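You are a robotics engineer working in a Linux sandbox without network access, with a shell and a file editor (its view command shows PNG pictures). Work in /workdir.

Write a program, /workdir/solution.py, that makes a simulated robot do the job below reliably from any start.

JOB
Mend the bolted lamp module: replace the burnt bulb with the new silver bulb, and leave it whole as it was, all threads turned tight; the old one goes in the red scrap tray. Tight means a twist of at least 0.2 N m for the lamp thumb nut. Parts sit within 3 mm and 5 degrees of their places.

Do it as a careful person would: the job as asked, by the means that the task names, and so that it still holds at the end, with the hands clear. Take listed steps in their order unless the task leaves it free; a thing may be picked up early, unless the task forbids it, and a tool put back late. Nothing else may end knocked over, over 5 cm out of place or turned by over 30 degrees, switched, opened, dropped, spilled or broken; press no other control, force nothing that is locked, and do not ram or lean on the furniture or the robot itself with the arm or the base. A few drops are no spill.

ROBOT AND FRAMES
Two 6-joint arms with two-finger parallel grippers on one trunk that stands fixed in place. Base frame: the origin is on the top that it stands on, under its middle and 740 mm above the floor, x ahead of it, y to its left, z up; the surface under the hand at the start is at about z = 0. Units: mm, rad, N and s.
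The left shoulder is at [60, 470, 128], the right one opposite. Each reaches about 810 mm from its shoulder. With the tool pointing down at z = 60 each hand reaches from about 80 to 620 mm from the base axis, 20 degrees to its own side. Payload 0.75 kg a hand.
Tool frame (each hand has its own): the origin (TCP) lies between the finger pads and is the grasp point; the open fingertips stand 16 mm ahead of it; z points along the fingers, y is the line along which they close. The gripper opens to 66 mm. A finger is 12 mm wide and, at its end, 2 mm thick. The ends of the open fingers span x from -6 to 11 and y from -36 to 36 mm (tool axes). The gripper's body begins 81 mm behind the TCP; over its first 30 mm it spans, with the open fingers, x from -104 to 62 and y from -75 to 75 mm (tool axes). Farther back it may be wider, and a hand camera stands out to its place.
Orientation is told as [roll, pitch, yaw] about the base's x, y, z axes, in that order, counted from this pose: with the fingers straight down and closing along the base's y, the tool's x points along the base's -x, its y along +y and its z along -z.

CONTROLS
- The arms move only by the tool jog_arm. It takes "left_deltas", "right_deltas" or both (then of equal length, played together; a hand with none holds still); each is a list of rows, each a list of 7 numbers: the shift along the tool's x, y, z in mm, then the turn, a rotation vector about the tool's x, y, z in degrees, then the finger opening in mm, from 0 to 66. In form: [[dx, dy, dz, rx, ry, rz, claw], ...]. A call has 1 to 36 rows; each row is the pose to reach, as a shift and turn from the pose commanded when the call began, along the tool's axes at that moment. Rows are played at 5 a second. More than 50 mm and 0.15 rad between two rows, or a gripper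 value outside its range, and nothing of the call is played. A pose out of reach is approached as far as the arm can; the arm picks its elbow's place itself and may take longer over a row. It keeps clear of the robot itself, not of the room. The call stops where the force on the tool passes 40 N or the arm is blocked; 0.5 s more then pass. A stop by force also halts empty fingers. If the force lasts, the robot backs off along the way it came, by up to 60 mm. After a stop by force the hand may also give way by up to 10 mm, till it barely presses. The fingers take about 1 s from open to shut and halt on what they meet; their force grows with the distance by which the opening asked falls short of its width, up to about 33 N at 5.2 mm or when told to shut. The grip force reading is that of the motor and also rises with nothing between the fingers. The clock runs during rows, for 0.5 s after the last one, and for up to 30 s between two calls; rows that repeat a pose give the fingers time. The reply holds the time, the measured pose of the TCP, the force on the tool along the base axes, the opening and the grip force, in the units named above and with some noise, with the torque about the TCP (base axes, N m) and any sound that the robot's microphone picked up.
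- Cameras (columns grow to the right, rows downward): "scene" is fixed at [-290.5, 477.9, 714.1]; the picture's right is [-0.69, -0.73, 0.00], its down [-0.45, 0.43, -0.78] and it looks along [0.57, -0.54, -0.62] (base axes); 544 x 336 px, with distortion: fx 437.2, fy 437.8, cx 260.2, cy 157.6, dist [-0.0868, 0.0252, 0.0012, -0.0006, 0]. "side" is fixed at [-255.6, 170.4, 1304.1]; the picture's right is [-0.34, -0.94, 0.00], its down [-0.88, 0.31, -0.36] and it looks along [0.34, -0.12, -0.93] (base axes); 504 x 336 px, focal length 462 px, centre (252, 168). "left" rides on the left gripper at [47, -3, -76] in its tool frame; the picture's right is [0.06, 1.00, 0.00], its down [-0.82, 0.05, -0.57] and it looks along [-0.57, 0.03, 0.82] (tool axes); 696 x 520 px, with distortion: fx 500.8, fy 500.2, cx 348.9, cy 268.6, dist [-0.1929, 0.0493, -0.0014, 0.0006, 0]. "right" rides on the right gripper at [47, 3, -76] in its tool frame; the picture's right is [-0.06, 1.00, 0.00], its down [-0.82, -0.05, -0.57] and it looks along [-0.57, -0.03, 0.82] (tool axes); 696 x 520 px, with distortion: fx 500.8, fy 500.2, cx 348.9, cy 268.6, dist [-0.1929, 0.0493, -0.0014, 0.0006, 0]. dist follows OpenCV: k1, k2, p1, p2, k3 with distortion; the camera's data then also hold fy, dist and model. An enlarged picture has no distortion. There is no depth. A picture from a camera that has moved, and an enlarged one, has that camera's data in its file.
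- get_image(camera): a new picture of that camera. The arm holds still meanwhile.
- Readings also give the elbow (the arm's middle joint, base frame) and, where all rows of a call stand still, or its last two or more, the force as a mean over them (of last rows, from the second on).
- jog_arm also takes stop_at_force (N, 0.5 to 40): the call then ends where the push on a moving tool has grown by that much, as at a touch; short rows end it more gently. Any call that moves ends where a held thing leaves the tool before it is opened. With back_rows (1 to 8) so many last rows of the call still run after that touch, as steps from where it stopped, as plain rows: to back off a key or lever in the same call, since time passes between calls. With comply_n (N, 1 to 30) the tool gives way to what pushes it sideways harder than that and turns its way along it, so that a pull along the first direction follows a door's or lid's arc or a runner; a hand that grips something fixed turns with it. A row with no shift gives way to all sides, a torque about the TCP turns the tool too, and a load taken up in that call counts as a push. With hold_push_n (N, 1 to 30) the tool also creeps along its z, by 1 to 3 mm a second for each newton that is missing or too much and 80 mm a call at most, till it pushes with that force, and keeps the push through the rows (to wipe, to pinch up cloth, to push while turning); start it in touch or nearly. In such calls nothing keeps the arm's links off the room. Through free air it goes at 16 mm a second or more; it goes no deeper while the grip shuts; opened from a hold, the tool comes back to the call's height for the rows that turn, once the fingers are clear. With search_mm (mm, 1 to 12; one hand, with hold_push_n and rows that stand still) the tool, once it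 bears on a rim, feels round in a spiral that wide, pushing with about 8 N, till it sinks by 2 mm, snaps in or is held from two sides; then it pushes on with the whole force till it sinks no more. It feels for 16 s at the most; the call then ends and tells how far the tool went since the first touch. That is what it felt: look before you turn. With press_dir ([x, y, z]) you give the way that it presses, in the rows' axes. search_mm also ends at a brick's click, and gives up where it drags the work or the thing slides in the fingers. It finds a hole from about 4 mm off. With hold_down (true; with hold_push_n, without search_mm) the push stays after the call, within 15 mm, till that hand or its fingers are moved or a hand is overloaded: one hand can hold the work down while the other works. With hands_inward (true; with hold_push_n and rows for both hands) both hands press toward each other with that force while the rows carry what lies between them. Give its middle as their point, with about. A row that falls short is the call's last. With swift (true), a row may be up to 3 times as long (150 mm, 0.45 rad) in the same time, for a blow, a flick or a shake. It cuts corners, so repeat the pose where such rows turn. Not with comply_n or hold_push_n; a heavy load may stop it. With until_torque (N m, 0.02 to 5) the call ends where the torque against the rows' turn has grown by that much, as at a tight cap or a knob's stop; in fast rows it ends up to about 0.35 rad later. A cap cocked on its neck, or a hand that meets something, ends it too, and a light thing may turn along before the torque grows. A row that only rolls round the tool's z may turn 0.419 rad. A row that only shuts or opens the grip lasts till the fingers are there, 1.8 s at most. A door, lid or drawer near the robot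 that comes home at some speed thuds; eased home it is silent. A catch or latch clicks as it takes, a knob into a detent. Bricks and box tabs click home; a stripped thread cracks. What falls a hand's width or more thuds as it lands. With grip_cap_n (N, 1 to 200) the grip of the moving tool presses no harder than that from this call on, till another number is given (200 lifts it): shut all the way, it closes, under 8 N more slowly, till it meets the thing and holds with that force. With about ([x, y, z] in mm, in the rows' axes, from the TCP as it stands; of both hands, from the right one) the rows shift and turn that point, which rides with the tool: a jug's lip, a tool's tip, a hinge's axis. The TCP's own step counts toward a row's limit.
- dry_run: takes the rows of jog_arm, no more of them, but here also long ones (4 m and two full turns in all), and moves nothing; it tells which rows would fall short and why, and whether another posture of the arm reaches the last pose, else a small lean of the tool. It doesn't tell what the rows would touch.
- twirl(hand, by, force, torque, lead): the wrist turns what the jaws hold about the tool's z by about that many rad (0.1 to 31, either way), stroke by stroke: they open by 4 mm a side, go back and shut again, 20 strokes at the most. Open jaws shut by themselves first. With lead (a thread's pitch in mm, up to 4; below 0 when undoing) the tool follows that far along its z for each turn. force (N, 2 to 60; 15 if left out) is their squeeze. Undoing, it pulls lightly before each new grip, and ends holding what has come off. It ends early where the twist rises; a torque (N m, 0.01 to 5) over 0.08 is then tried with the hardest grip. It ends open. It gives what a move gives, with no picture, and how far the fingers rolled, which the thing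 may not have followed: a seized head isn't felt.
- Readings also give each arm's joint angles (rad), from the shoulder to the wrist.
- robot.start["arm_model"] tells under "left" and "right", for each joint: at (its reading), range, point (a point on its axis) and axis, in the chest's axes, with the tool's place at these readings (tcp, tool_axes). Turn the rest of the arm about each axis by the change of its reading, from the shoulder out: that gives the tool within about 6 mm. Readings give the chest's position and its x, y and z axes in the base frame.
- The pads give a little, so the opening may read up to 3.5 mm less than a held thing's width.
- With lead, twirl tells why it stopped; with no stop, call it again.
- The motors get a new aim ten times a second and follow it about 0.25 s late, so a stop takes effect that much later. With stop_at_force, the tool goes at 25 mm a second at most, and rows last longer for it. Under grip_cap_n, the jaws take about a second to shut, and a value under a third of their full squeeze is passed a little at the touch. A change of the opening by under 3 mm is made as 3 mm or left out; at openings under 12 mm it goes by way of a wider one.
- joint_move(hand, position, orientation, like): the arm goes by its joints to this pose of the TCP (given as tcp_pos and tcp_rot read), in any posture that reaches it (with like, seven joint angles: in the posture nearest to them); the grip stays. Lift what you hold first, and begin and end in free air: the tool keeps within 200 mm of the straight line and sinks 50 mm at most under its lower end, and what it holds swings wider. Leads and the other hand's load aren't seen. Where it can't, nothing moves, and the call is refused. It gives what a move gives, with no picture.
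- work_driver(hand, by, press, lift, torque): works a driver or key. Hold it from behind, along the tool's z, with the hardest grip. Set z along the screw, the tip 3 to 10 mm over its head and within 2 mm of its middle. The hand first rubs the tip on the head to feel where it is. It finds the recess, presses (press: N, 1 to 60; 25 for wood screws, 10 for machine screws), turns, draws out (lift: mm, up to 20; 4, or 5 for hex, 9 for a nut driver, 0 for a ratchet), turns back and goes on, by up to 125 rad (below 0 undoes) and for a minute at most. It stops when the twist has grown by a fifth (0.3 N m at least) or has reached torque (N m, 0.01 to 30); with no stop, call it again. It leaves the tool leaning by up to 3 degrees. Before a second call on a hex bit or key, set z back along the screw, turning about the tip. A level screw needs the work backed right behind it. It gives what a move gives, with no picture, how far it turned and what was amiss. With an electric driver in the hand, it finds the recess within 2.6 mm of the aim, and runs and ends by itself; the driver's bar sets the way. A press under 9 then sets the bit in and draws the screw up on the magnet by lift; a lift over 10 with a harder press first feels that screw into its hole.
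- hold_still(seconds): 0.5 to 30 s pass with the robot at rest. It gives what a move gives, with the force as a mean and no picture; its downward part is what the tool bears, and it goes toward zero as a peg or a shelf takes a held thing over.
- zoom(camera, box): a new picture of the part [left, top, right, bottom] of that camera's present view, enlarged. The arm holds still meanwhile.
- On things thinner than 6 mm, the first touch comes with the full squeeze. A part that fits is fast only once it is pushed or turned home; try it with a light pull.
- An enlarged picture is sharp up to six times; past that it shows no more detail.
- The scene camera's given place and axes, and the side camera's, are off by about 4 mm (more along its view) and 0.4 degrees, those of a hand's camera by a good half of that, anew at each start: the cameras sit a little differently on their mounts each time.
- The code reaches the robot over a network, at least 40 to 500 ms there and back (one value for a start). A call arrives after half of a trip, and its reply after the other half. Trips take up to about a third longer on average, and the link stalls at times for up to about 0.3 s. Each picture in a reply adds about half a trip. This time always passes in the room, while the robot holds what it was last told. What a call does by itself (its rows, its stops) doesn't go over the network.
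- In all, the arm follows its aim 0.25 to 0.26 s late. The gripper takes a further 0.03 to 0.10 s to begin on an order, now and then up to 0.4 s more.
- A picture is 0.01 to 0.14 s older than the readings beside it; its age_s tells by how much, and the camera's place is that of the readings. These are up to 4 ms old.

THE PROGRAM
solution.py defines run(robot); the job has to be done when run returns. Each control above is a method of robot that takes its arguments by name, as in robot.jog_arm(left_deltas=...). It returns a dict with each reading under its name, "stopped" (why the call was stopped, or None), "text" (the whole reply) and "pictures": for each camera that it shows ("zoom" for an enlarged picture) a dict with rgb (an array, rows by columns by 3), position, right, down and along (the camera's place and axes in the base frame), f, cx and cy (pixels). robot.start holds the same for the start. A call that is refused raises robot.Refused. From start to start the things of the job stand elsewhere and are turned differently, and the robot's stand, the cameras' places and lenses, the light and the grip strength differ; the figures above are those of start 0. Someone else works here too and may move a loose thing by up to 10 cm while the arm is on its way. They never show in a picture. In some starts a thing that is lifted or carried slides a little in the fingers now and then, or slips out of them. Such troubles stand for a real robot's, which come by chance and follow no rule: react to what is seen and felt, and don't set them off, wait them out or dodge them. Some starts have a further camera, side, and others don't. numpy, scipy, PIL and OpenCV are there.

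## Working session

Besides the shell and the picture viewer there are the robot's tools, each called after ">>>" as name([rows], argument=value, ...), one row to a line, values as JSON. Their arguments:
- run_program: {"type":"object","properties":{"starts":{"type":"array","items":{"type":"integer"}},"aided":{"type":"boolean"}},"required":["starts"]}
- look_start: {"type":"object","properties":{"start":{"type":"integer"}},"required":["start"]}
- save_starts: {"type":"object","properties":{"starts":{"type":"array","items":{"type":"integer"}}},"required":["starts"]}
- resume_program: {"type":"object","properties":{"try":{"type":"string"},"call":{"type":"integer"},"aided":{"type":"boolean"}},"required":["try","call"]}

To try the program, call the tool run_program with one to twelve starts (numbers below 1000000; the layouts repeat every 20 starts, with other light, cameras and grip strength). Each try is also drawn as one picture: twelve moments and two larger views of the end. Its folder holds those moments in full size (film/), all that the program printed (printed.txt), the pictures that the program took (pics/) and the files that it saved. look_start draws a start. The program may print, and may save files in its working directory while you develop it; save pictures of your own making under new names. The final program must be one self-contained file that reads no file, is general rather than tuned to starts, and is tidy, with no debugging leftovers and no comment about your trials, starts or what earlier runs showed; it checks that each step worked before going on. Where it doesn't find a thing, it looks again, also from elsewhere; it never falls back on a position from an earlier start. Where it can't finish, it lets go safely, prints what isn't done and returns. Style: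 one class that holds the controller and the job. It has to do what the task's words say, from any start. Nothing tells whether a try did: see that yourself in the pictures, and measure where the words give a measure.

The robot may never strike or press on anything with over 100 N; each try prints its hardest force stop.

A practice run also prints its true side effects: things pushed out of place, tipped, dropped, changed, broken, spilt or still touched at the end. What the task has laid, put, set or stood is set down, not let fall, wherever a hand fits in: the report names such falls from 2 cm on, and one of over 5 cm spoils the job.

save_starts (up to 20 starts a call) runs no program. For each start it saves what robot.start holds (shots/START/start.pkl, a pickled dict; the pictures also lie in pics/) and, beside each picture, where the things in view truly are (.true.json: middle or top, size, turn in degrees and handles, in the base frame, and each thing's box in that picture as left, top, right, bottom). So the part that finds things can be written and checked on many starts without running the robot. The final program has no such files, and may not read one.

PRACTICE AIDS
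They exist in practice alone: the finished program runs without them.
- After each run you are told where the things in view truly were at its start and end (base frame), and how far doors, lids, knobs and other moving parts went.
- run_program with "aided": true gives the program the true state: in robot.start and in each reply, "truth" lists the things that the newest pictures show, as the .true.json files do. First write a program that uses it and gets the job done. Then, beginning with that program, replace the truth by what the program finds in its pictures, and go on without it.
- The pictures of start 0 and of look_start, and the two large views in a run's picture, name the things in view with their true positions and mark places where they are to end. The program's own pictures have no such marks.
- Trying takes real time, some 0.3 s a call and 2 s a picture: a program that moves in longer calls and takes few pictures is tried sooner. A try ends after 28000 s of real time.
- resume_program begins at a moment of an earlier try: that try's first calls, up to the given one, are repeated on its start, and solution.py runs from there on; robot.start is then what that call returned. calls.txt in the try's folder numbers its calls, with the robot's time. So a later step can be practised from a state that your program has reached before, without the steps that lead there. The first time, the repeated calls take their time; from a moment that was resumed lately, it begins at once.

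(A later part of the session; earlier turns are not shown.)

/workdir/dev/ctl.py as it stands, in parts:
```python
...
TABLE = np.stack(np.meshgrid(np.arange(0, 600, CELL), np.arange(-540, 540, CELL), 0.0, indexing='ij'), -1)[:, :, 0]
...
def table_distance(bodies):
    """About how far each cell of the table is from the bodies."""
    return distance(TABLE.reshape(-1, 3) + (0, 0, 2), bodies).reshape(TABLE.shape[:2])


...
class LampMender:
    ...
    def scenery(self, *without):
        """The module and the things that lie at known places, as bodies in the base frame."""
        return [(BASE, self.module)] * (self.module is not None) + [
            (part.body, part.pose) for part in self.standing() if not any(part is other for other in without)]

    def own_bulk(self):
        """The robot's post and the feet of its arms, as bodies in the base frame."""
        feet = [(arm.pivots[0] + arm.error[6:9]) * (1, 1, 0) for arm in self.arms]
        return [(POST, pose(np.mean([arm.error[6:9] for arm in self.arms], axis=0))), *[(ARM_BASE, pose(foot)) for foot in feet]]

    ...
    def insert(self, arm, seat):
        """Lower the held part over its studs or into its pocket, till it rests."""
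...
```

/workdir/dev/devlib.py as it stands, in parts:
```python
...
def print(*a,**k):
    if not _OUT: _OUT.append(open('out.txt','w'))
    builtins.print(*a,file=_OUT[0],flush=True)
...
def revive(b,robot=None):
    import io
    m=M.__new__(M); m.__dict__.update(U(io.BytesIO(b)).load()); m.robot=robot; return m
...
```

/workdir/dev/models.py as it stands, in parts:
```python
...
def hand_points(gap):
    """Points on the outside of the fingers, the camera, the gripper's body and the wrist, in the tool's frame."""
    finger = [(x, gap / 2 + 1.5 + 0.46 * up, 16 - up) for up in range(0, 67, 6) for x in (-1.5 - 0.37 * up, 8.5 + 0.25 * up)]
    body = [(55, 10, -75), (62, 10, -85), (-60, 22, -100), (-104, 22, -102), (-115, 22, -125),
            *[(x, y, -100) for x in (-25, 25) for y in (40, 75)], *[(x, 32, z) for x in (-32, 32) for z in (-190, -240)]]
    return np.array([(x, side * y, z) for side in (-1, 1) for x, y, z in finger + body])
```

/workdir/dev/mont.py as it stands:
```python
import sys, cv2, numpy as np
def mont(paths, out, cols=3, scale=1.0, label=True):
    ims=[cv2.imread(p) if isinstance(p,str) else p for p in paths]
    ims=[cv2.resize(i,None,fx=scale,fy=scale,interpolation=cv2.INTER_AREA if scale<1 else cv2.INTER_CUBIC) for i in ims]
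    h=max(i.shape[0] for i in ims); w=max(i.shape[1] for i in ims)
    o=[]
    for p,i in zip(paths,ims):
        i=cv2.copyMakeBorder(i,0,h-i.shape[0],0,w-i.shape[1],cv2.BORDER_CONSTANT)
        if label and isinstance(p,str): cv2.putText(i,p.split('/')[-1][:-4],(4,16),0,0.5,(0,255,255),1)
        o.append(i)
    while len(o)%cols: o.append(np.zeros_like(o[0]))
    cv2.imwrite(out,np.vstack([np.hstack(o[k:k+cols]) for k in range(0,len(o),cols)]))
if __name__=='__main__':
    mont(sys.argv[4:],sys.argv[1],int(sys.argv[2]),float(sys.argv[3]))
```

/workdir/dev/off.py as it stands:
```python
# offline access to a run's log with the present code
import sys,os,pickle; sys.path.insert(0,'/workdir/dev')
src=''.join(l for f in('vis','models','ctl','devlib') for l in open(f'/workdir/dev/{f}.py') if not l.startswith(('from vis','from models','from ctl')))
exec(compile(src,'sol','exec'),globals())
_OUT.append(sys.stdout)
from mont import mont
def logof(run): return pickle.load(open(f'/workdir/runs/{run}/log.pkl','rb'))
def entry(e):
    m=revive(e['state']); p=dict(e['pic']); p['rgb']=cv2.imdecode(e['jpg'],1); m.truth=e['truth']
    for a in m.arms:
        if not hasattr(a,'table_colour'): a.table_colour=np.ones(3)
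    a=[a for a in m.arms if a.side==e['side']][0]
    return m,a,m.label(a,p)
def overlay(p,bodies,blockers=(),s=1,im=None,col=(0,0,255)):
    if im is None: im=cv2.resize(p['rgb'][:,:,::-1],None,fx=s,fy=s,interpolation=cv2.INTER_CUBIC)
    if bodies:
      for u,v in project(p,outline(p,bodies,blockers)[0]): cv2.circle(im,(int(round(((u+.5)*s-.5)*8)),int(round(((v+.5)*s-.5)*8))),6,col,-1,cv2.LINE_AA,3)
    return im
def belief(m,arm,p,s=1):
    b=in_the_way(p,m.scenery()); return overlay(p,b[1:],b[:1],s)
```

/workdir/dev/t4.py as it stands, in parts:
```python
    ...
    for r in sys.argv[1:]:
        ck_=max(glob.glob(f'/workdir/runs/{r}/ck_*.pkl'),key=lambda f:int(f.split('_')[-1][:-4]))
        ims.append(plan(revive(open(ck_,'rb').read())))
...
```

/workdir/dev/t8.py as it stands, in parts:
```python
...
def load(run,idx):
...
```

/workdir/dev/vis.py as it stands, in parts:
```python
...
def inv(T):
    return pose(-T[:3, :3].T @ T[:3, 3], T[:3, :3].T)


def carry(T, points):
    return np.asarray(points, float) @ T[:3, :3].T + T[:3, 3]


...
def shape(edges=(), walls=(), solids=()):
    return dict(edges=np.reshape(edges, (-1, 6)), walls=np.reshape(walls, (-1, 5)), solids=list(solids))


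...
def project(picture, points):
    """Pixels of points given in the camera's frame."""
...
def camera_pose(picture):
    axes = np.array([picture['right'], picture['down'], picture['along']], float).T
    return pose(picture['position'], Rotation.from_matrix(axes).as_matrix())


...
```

```bash
cd /workdir && cat > dev/t12.py <<'E'
from off import *
out=pickle.load(open('/workdir/runs/030_start10/hand.pkl','rb')); ims=[]
for T,z in out:
    V=inv(camera_pose(z)); im=z['rgb'][:,:,::-1].copy(); im=np.uint8(255*(im/255.)**0.6)
    for u,v in project(z,carry(V@T,hand_points(66))): cv2.circle(im,(int(u),int(v)),3,(0,0,255),-1)
    ims.append(im)
print(ims[0].shape); mont(ims,'/workdir/view/m.png',3,1800/3/ims[0].shape[1])
E
python3 dev/t12.py
```

```text
(333, 544, 3)
```

View /workdir/view/m.png

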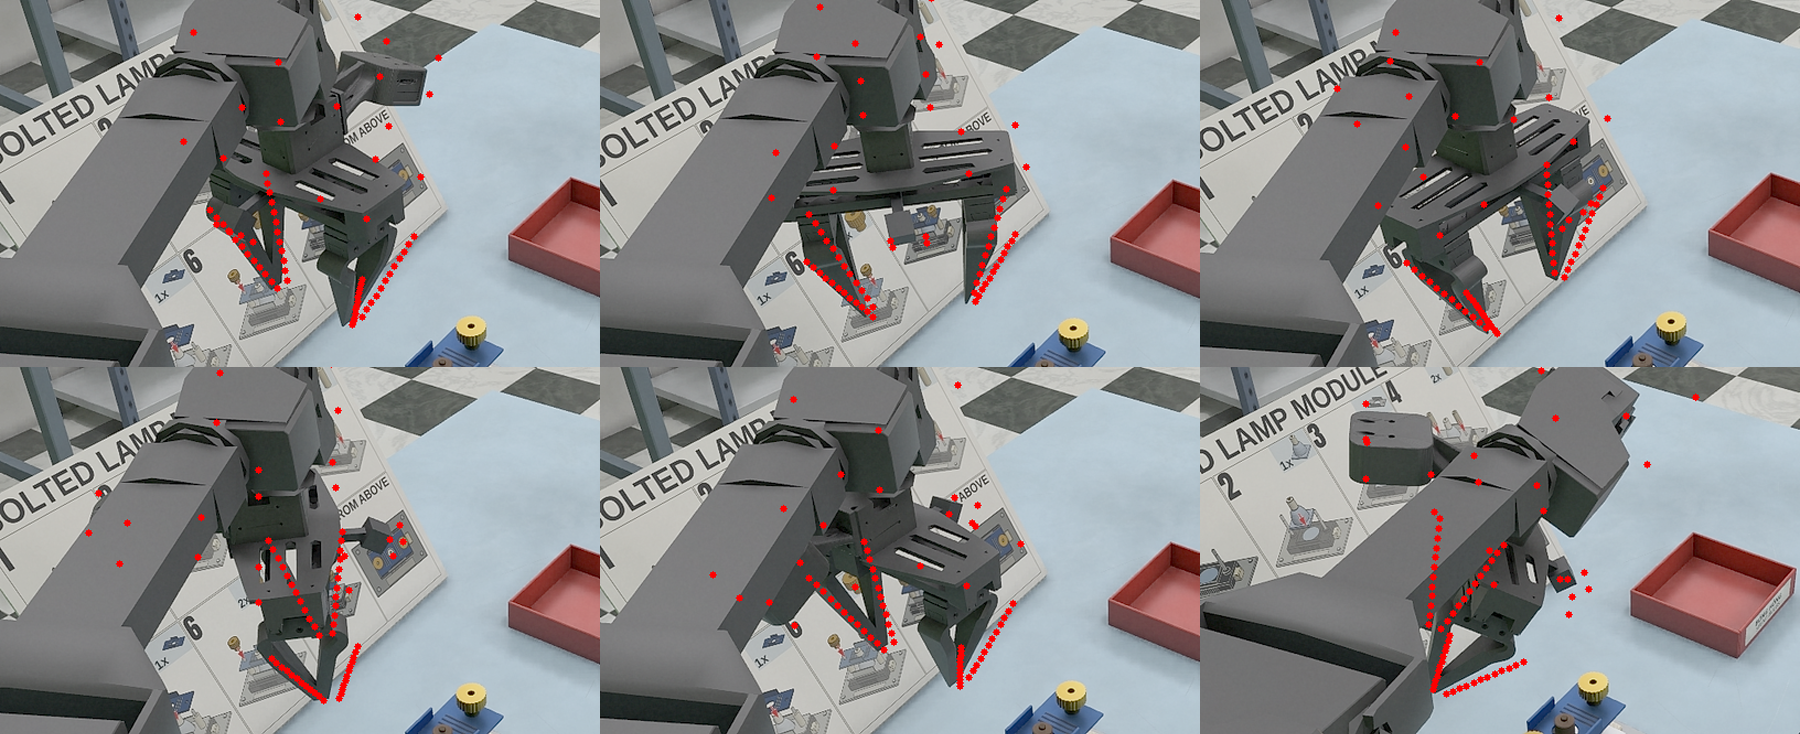

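```bash
cd /workdir && cat > dev/t13.py <<'E'
from off import *
import glob
ims=[]
for d in sorted(glob.glob('/workdir/runs/029_*'))+sorted(glob.glob('/workdir/runs/025_*'))[:7]:
    f=sorted(glob.glob(d+'/ck_*.pkl'),key=lambda s:int(s.split('_')[-1][:-4]))[0]
    m=revive(open(f,'rb').read())
    im=np.zeros(TABLE.shape[:2]+(3,),np.uint8); im[m.seen]=(90,90,90); im[m.bare]=(255,255,255)
    if m.obstacles:
        o=table_distance(m.obstacles)<0; im[o]=im[o]//2+np.uint8((0,0,120))
    s=table_distance(m.scenery()+m.own_bulk())<0; im[s]=im[s]//2+np.uint8((120,60,0))
    im=im[::-1,::-1].copy(); cv2.putText(im,d[-3:],(4,16),0,0.5,(0,255,255),1); ims.append(im)
mont(ims,'/workdir/view/m.png',5,1.2)
E
python3 dev/t13.py
```

```text
(no output)
```

View /workdir/view/m.png

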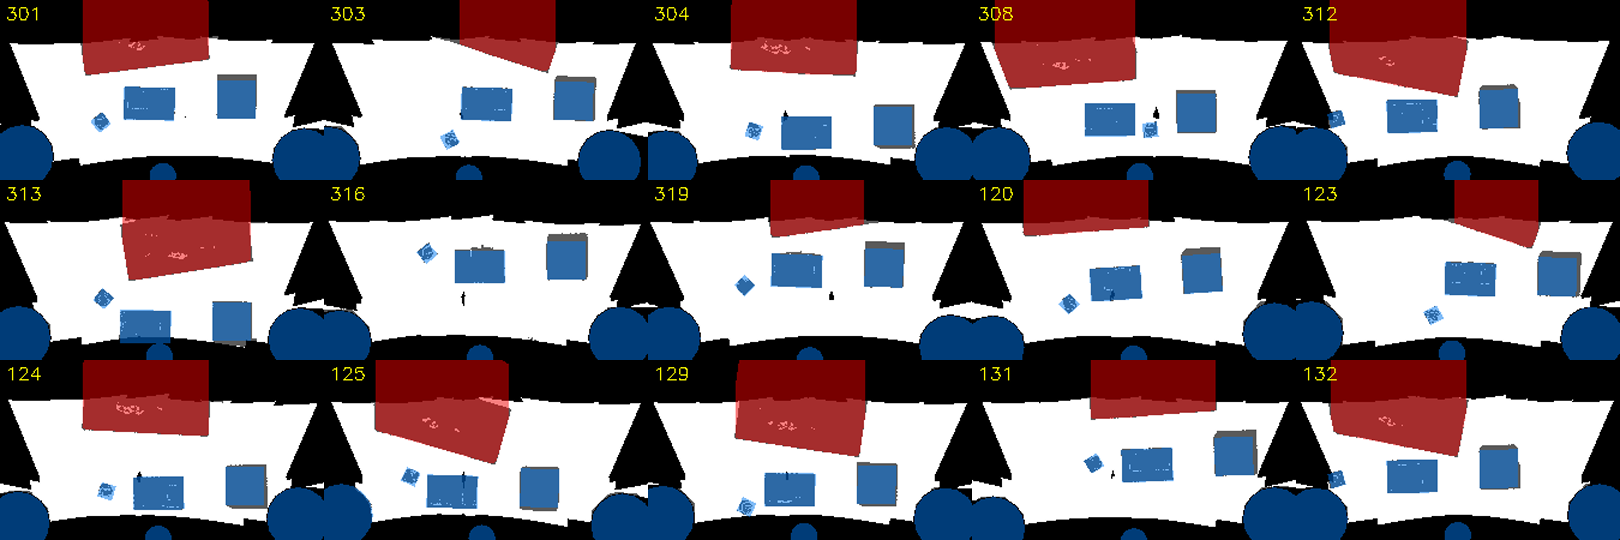

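```bash
cd /workdir && python3 - <<'E'
import glob,sys
sys.path.insert(0,'dev')
from mont import mont
def pics(r): return [p for p in sorted(glob.glob(f'runs/{r}/pics/*.png')) if '/000_' not in p]
a=pics('029_start308'); b=pics('029_start312'); c=pics('029_start303')
print(len(a),len(b))
mont([a[85],a[86],a[87],b[58],b[57],c[92]],'view/m.png',3,.8)
E
```

```text
91 130
```

View /workdir/view/m.png

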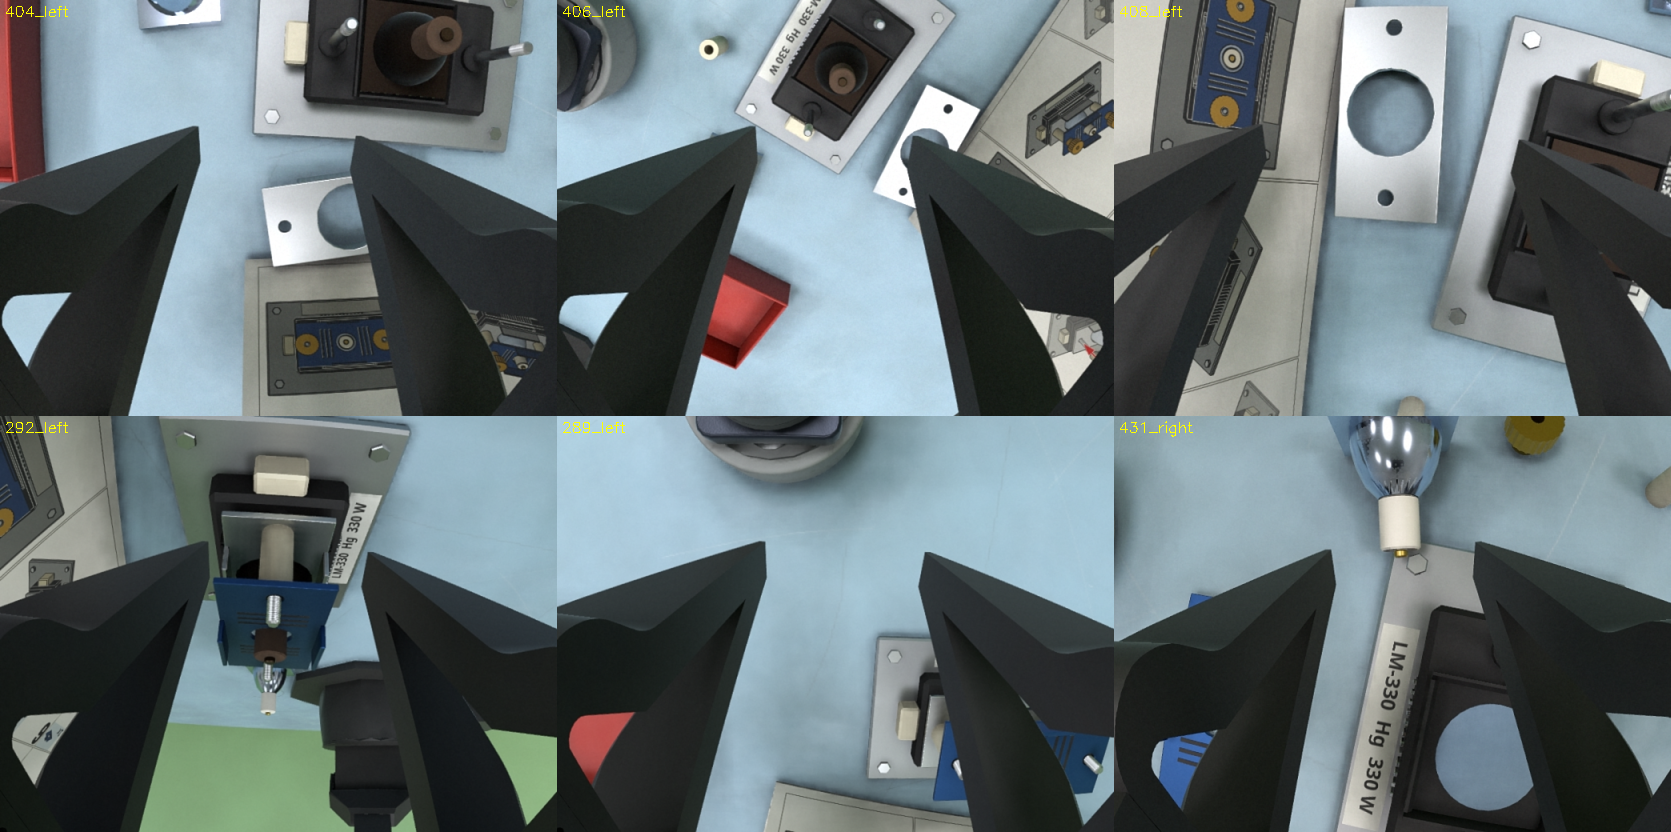

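```bash
cd /workdir && sed -n 125,165p runs/029_start312/out.txt | grep -v ' module ' | sed 's/  */ /g' | cut -c1-190; python3 - <<'E'
import glob,sys
sys.path.insert(0,'dev')
from mont import mont
def pics(r): return [p for p in sorted(glob.glob(f'runs/{r}/pics/*.png')) if '/000_' not in p]
b=pics('029_start312')
mont(b[40:56],'view/m.png',4,.55)
E
```

```text
 !! CHAOS drop thumb nut [176.55 34.02 105.02]
 !! SETBACK the thumb nut is not where it should be
== checkpoint RECOVER thumb nut call 210 t 479.3
 [40] sightings 0.0s [] TRUE [196.0, 299.0, 11.0] -158.0 0
 [41] sightings 0.8s [[210.0, 89.0, 30.0], [202.0, 95.0, 76.0]] [195. 122. 88.] lean 82; TRUE [196.0, 299.0, 11.0] -158.0 0
 [42] sightings 0.0s [] TRUE [196.0, 299.0, 11.0] -158.0 0
 [43] sightings 0.4s [[202.0, 290.0, 32.0]] [202. 287. 42.] lean 157; TRUE [196.0, 299.0, 11.0] -158.0 0
 [44] sightings 0.9s [[203.0, 299.0, 30.0], [210.0, 165.0, 84.0]] [216. 173. 99.] lean 107; TRUE [196.0, 299.0, 11.0] -158.0 0
 [45] sightings 0.0s [] TRUE [196.0, 299.0, 11.0] -158.0 0
 [46] sightings 0.4s [[203.0, 294.0, 31.0]] [211. 288. 26.] lean 21; TRUE [196.0, 299.0, 11.0] -158.0 0
 [47] sightings 0.9s [[203.0, 298.0, 30.0], [223.0, 389.0, 14.0]] [203. 379. 36.] lean 77; [211. 397. 27.] lean 108; TRUE [196.0, 299.0, 11.0] -158.0 0
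 [48] sightings 0.7s [[200.0, 402.0, 68.0]] [194. 388. 68.] lean 35; [200. 389. 64.] lean 29; TRUE [196.0, 299.0, 11.0] -158.0 0
 [49] sightings 0.9s [[202.0, 302.0, 29.0], [199.0, 403.0, 68.0]] [194. 395. 73.] lean 25; TRUE [196.0, 299.0, 11.0] -158.0 0
 [50] sightings 0.9s [[203.0, 304.0, 32.0], [200.0, 403.0, 68.0]] [194. 390. 74.] lean 31; [196. 405. 37.] lean 12; TRUE [196.0, 299.0, 11.0] -158.0 0
 [51] sightings 1.7s [[204.0, 306.0, 31.0], [200.0, 402.0, 67.0]] [201. 290. 10.] lean 33; [196. 300. 27.] lean 25; TRUE [196.0, 299.0, 11.0] -158.0 0
 [52] sightings 0.9s [[203.0, 299.0, 31.0], [222.0, 388.0, 13.0]] [212. 303. 4.] lean 25; [220. 373. 33.] lean 70; TRUE [196.0, 299.0, 11.0] -158.0 0
 [53] sightings 0.8s [[204.0, 299.0, 31.0], [185.0, 381.0, 14.0]] [211. 301. 2.] lean 19; TRUE [196.0, 299.0, 11.0] -158.0 0
 [54] sightings 1.1s [[210.0, 82.0, 30.0], [209.0, 95.0, 57.0]] [199. 77. 35.] lean 80; [220. 80. 39.] lean 96; TRUE [196.0, 299.0, 11.0] -158.0 0
 [55] sightings 0.6s [[211.0, 88.0, 30.0]] [214. 82. 30.] lean 85; [209. 104. 31.] lean 93; TRUE [196.0, 299.0, 11.0] -158.0 0
 [56] sightings 0.9s [[203.0, 289.0, 29.0], [211.0, 89.0, 31.0]] [212. 105. 30.] lean 95; [215. 83. 29.] lean 85; TRUE [196.0, 299.0, 11.0] -158.0 0
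 [57] sightings 0.5s [[203.0, 87.0, 30.0]] [206. 103. 28.] lean 102; TRUE [196.0, 299.0, 11.0] -158.0 0
 [57] confirm 5.9 0.74/74 [210. 105. 26.] lean 96
== checkpoint put_aside thumb nut call 246 t 597.2
```

View /workdir/view/m.png

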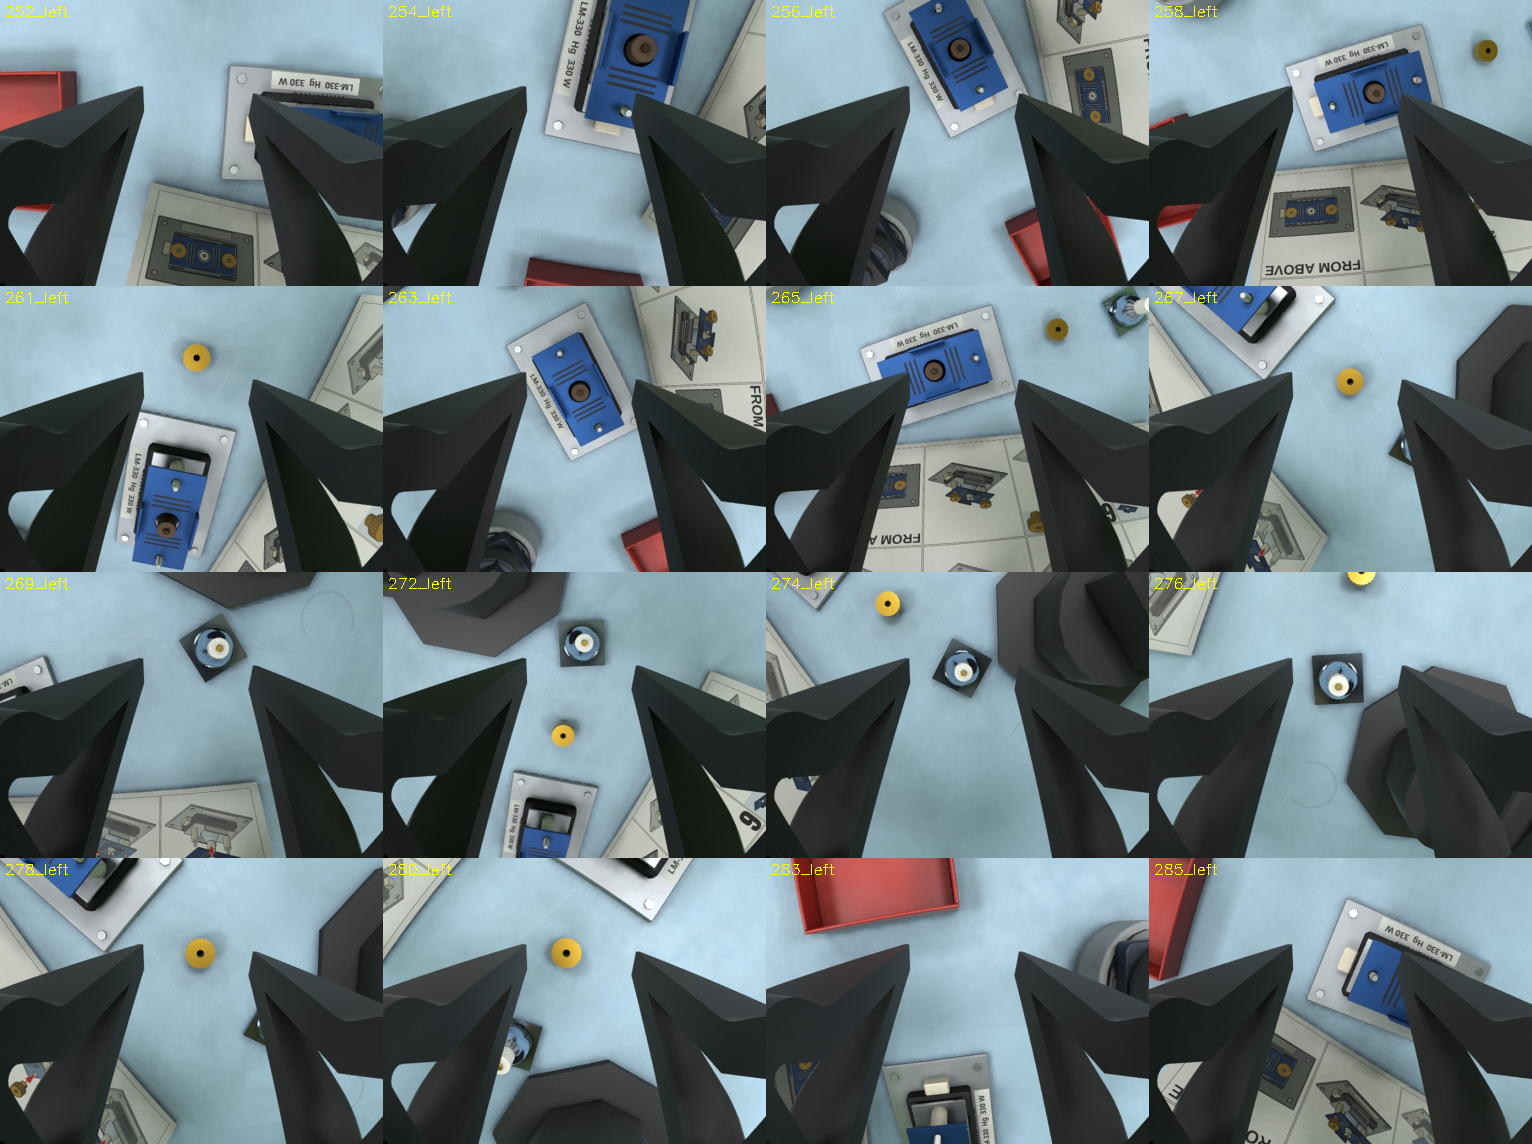

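```bash
cd /workdir && sed -n '125,$p' runs/029_start312/out.txt | grep -o -E '(TRUE|true) +\[[^]]*\]' | sed 's/TRUE/true/;s/  */ /g' | sort | uniq -c;  sed -n '118,127p' runs/029_start312/out.txt | cut -c1-160; python3 - <<'E'
import glob,sys
sys.path.insert(0,'dev')
from mont import mont
def pics(r): return [p for p in sorted(glob.glob(f'runs/{r}/pics/*.png')) if '/000_' not in p]
b=pics('029_start312')
mont(b[73:118:2][:20]+['runs/029_start312/pics/000_scene.png'],'view/m.png',6,.42)
E
```

```text
     89 true [196.0, 299.0, 11.0]
  touch [-0.01 -0.09  5.87 -0.22 -0.07 -0.15] [-2.4, 6.6, -17.5]
  touch [-0.06  0.31 -0.74  0.14  0.07 -0.01] [0.5, 1.3, -3.2]
  touch [-0.37  1.49 -0.24  0.12  0.03 -0.01] [3.1, -7.0, 0.8]
  [39] hold 0.53/122 wide 0.55/122 [ 0.96 -0.11 -0.27 -0.16 -0.98  0.  ] mine [211.8 105.4 110.5] yaw 1 lean 0.7 true [201.0, 106.0, 111.0] 89.0 2
  [39] module 0.68/637 [ 0.19  0.31  0.4   0.12 -0.24  0.03]
  free_place 0.3s [ 156.    0.    0.   -0.   -0. -105.]
   !! call 208 heard: thud
   !! CHAOS drop thumb nut [176.55  34.02 105.02]
   !! SETBACK the thumb nut is not where it should be
== checkpoint RECOVER thumb nut call 210 t 479.3
```

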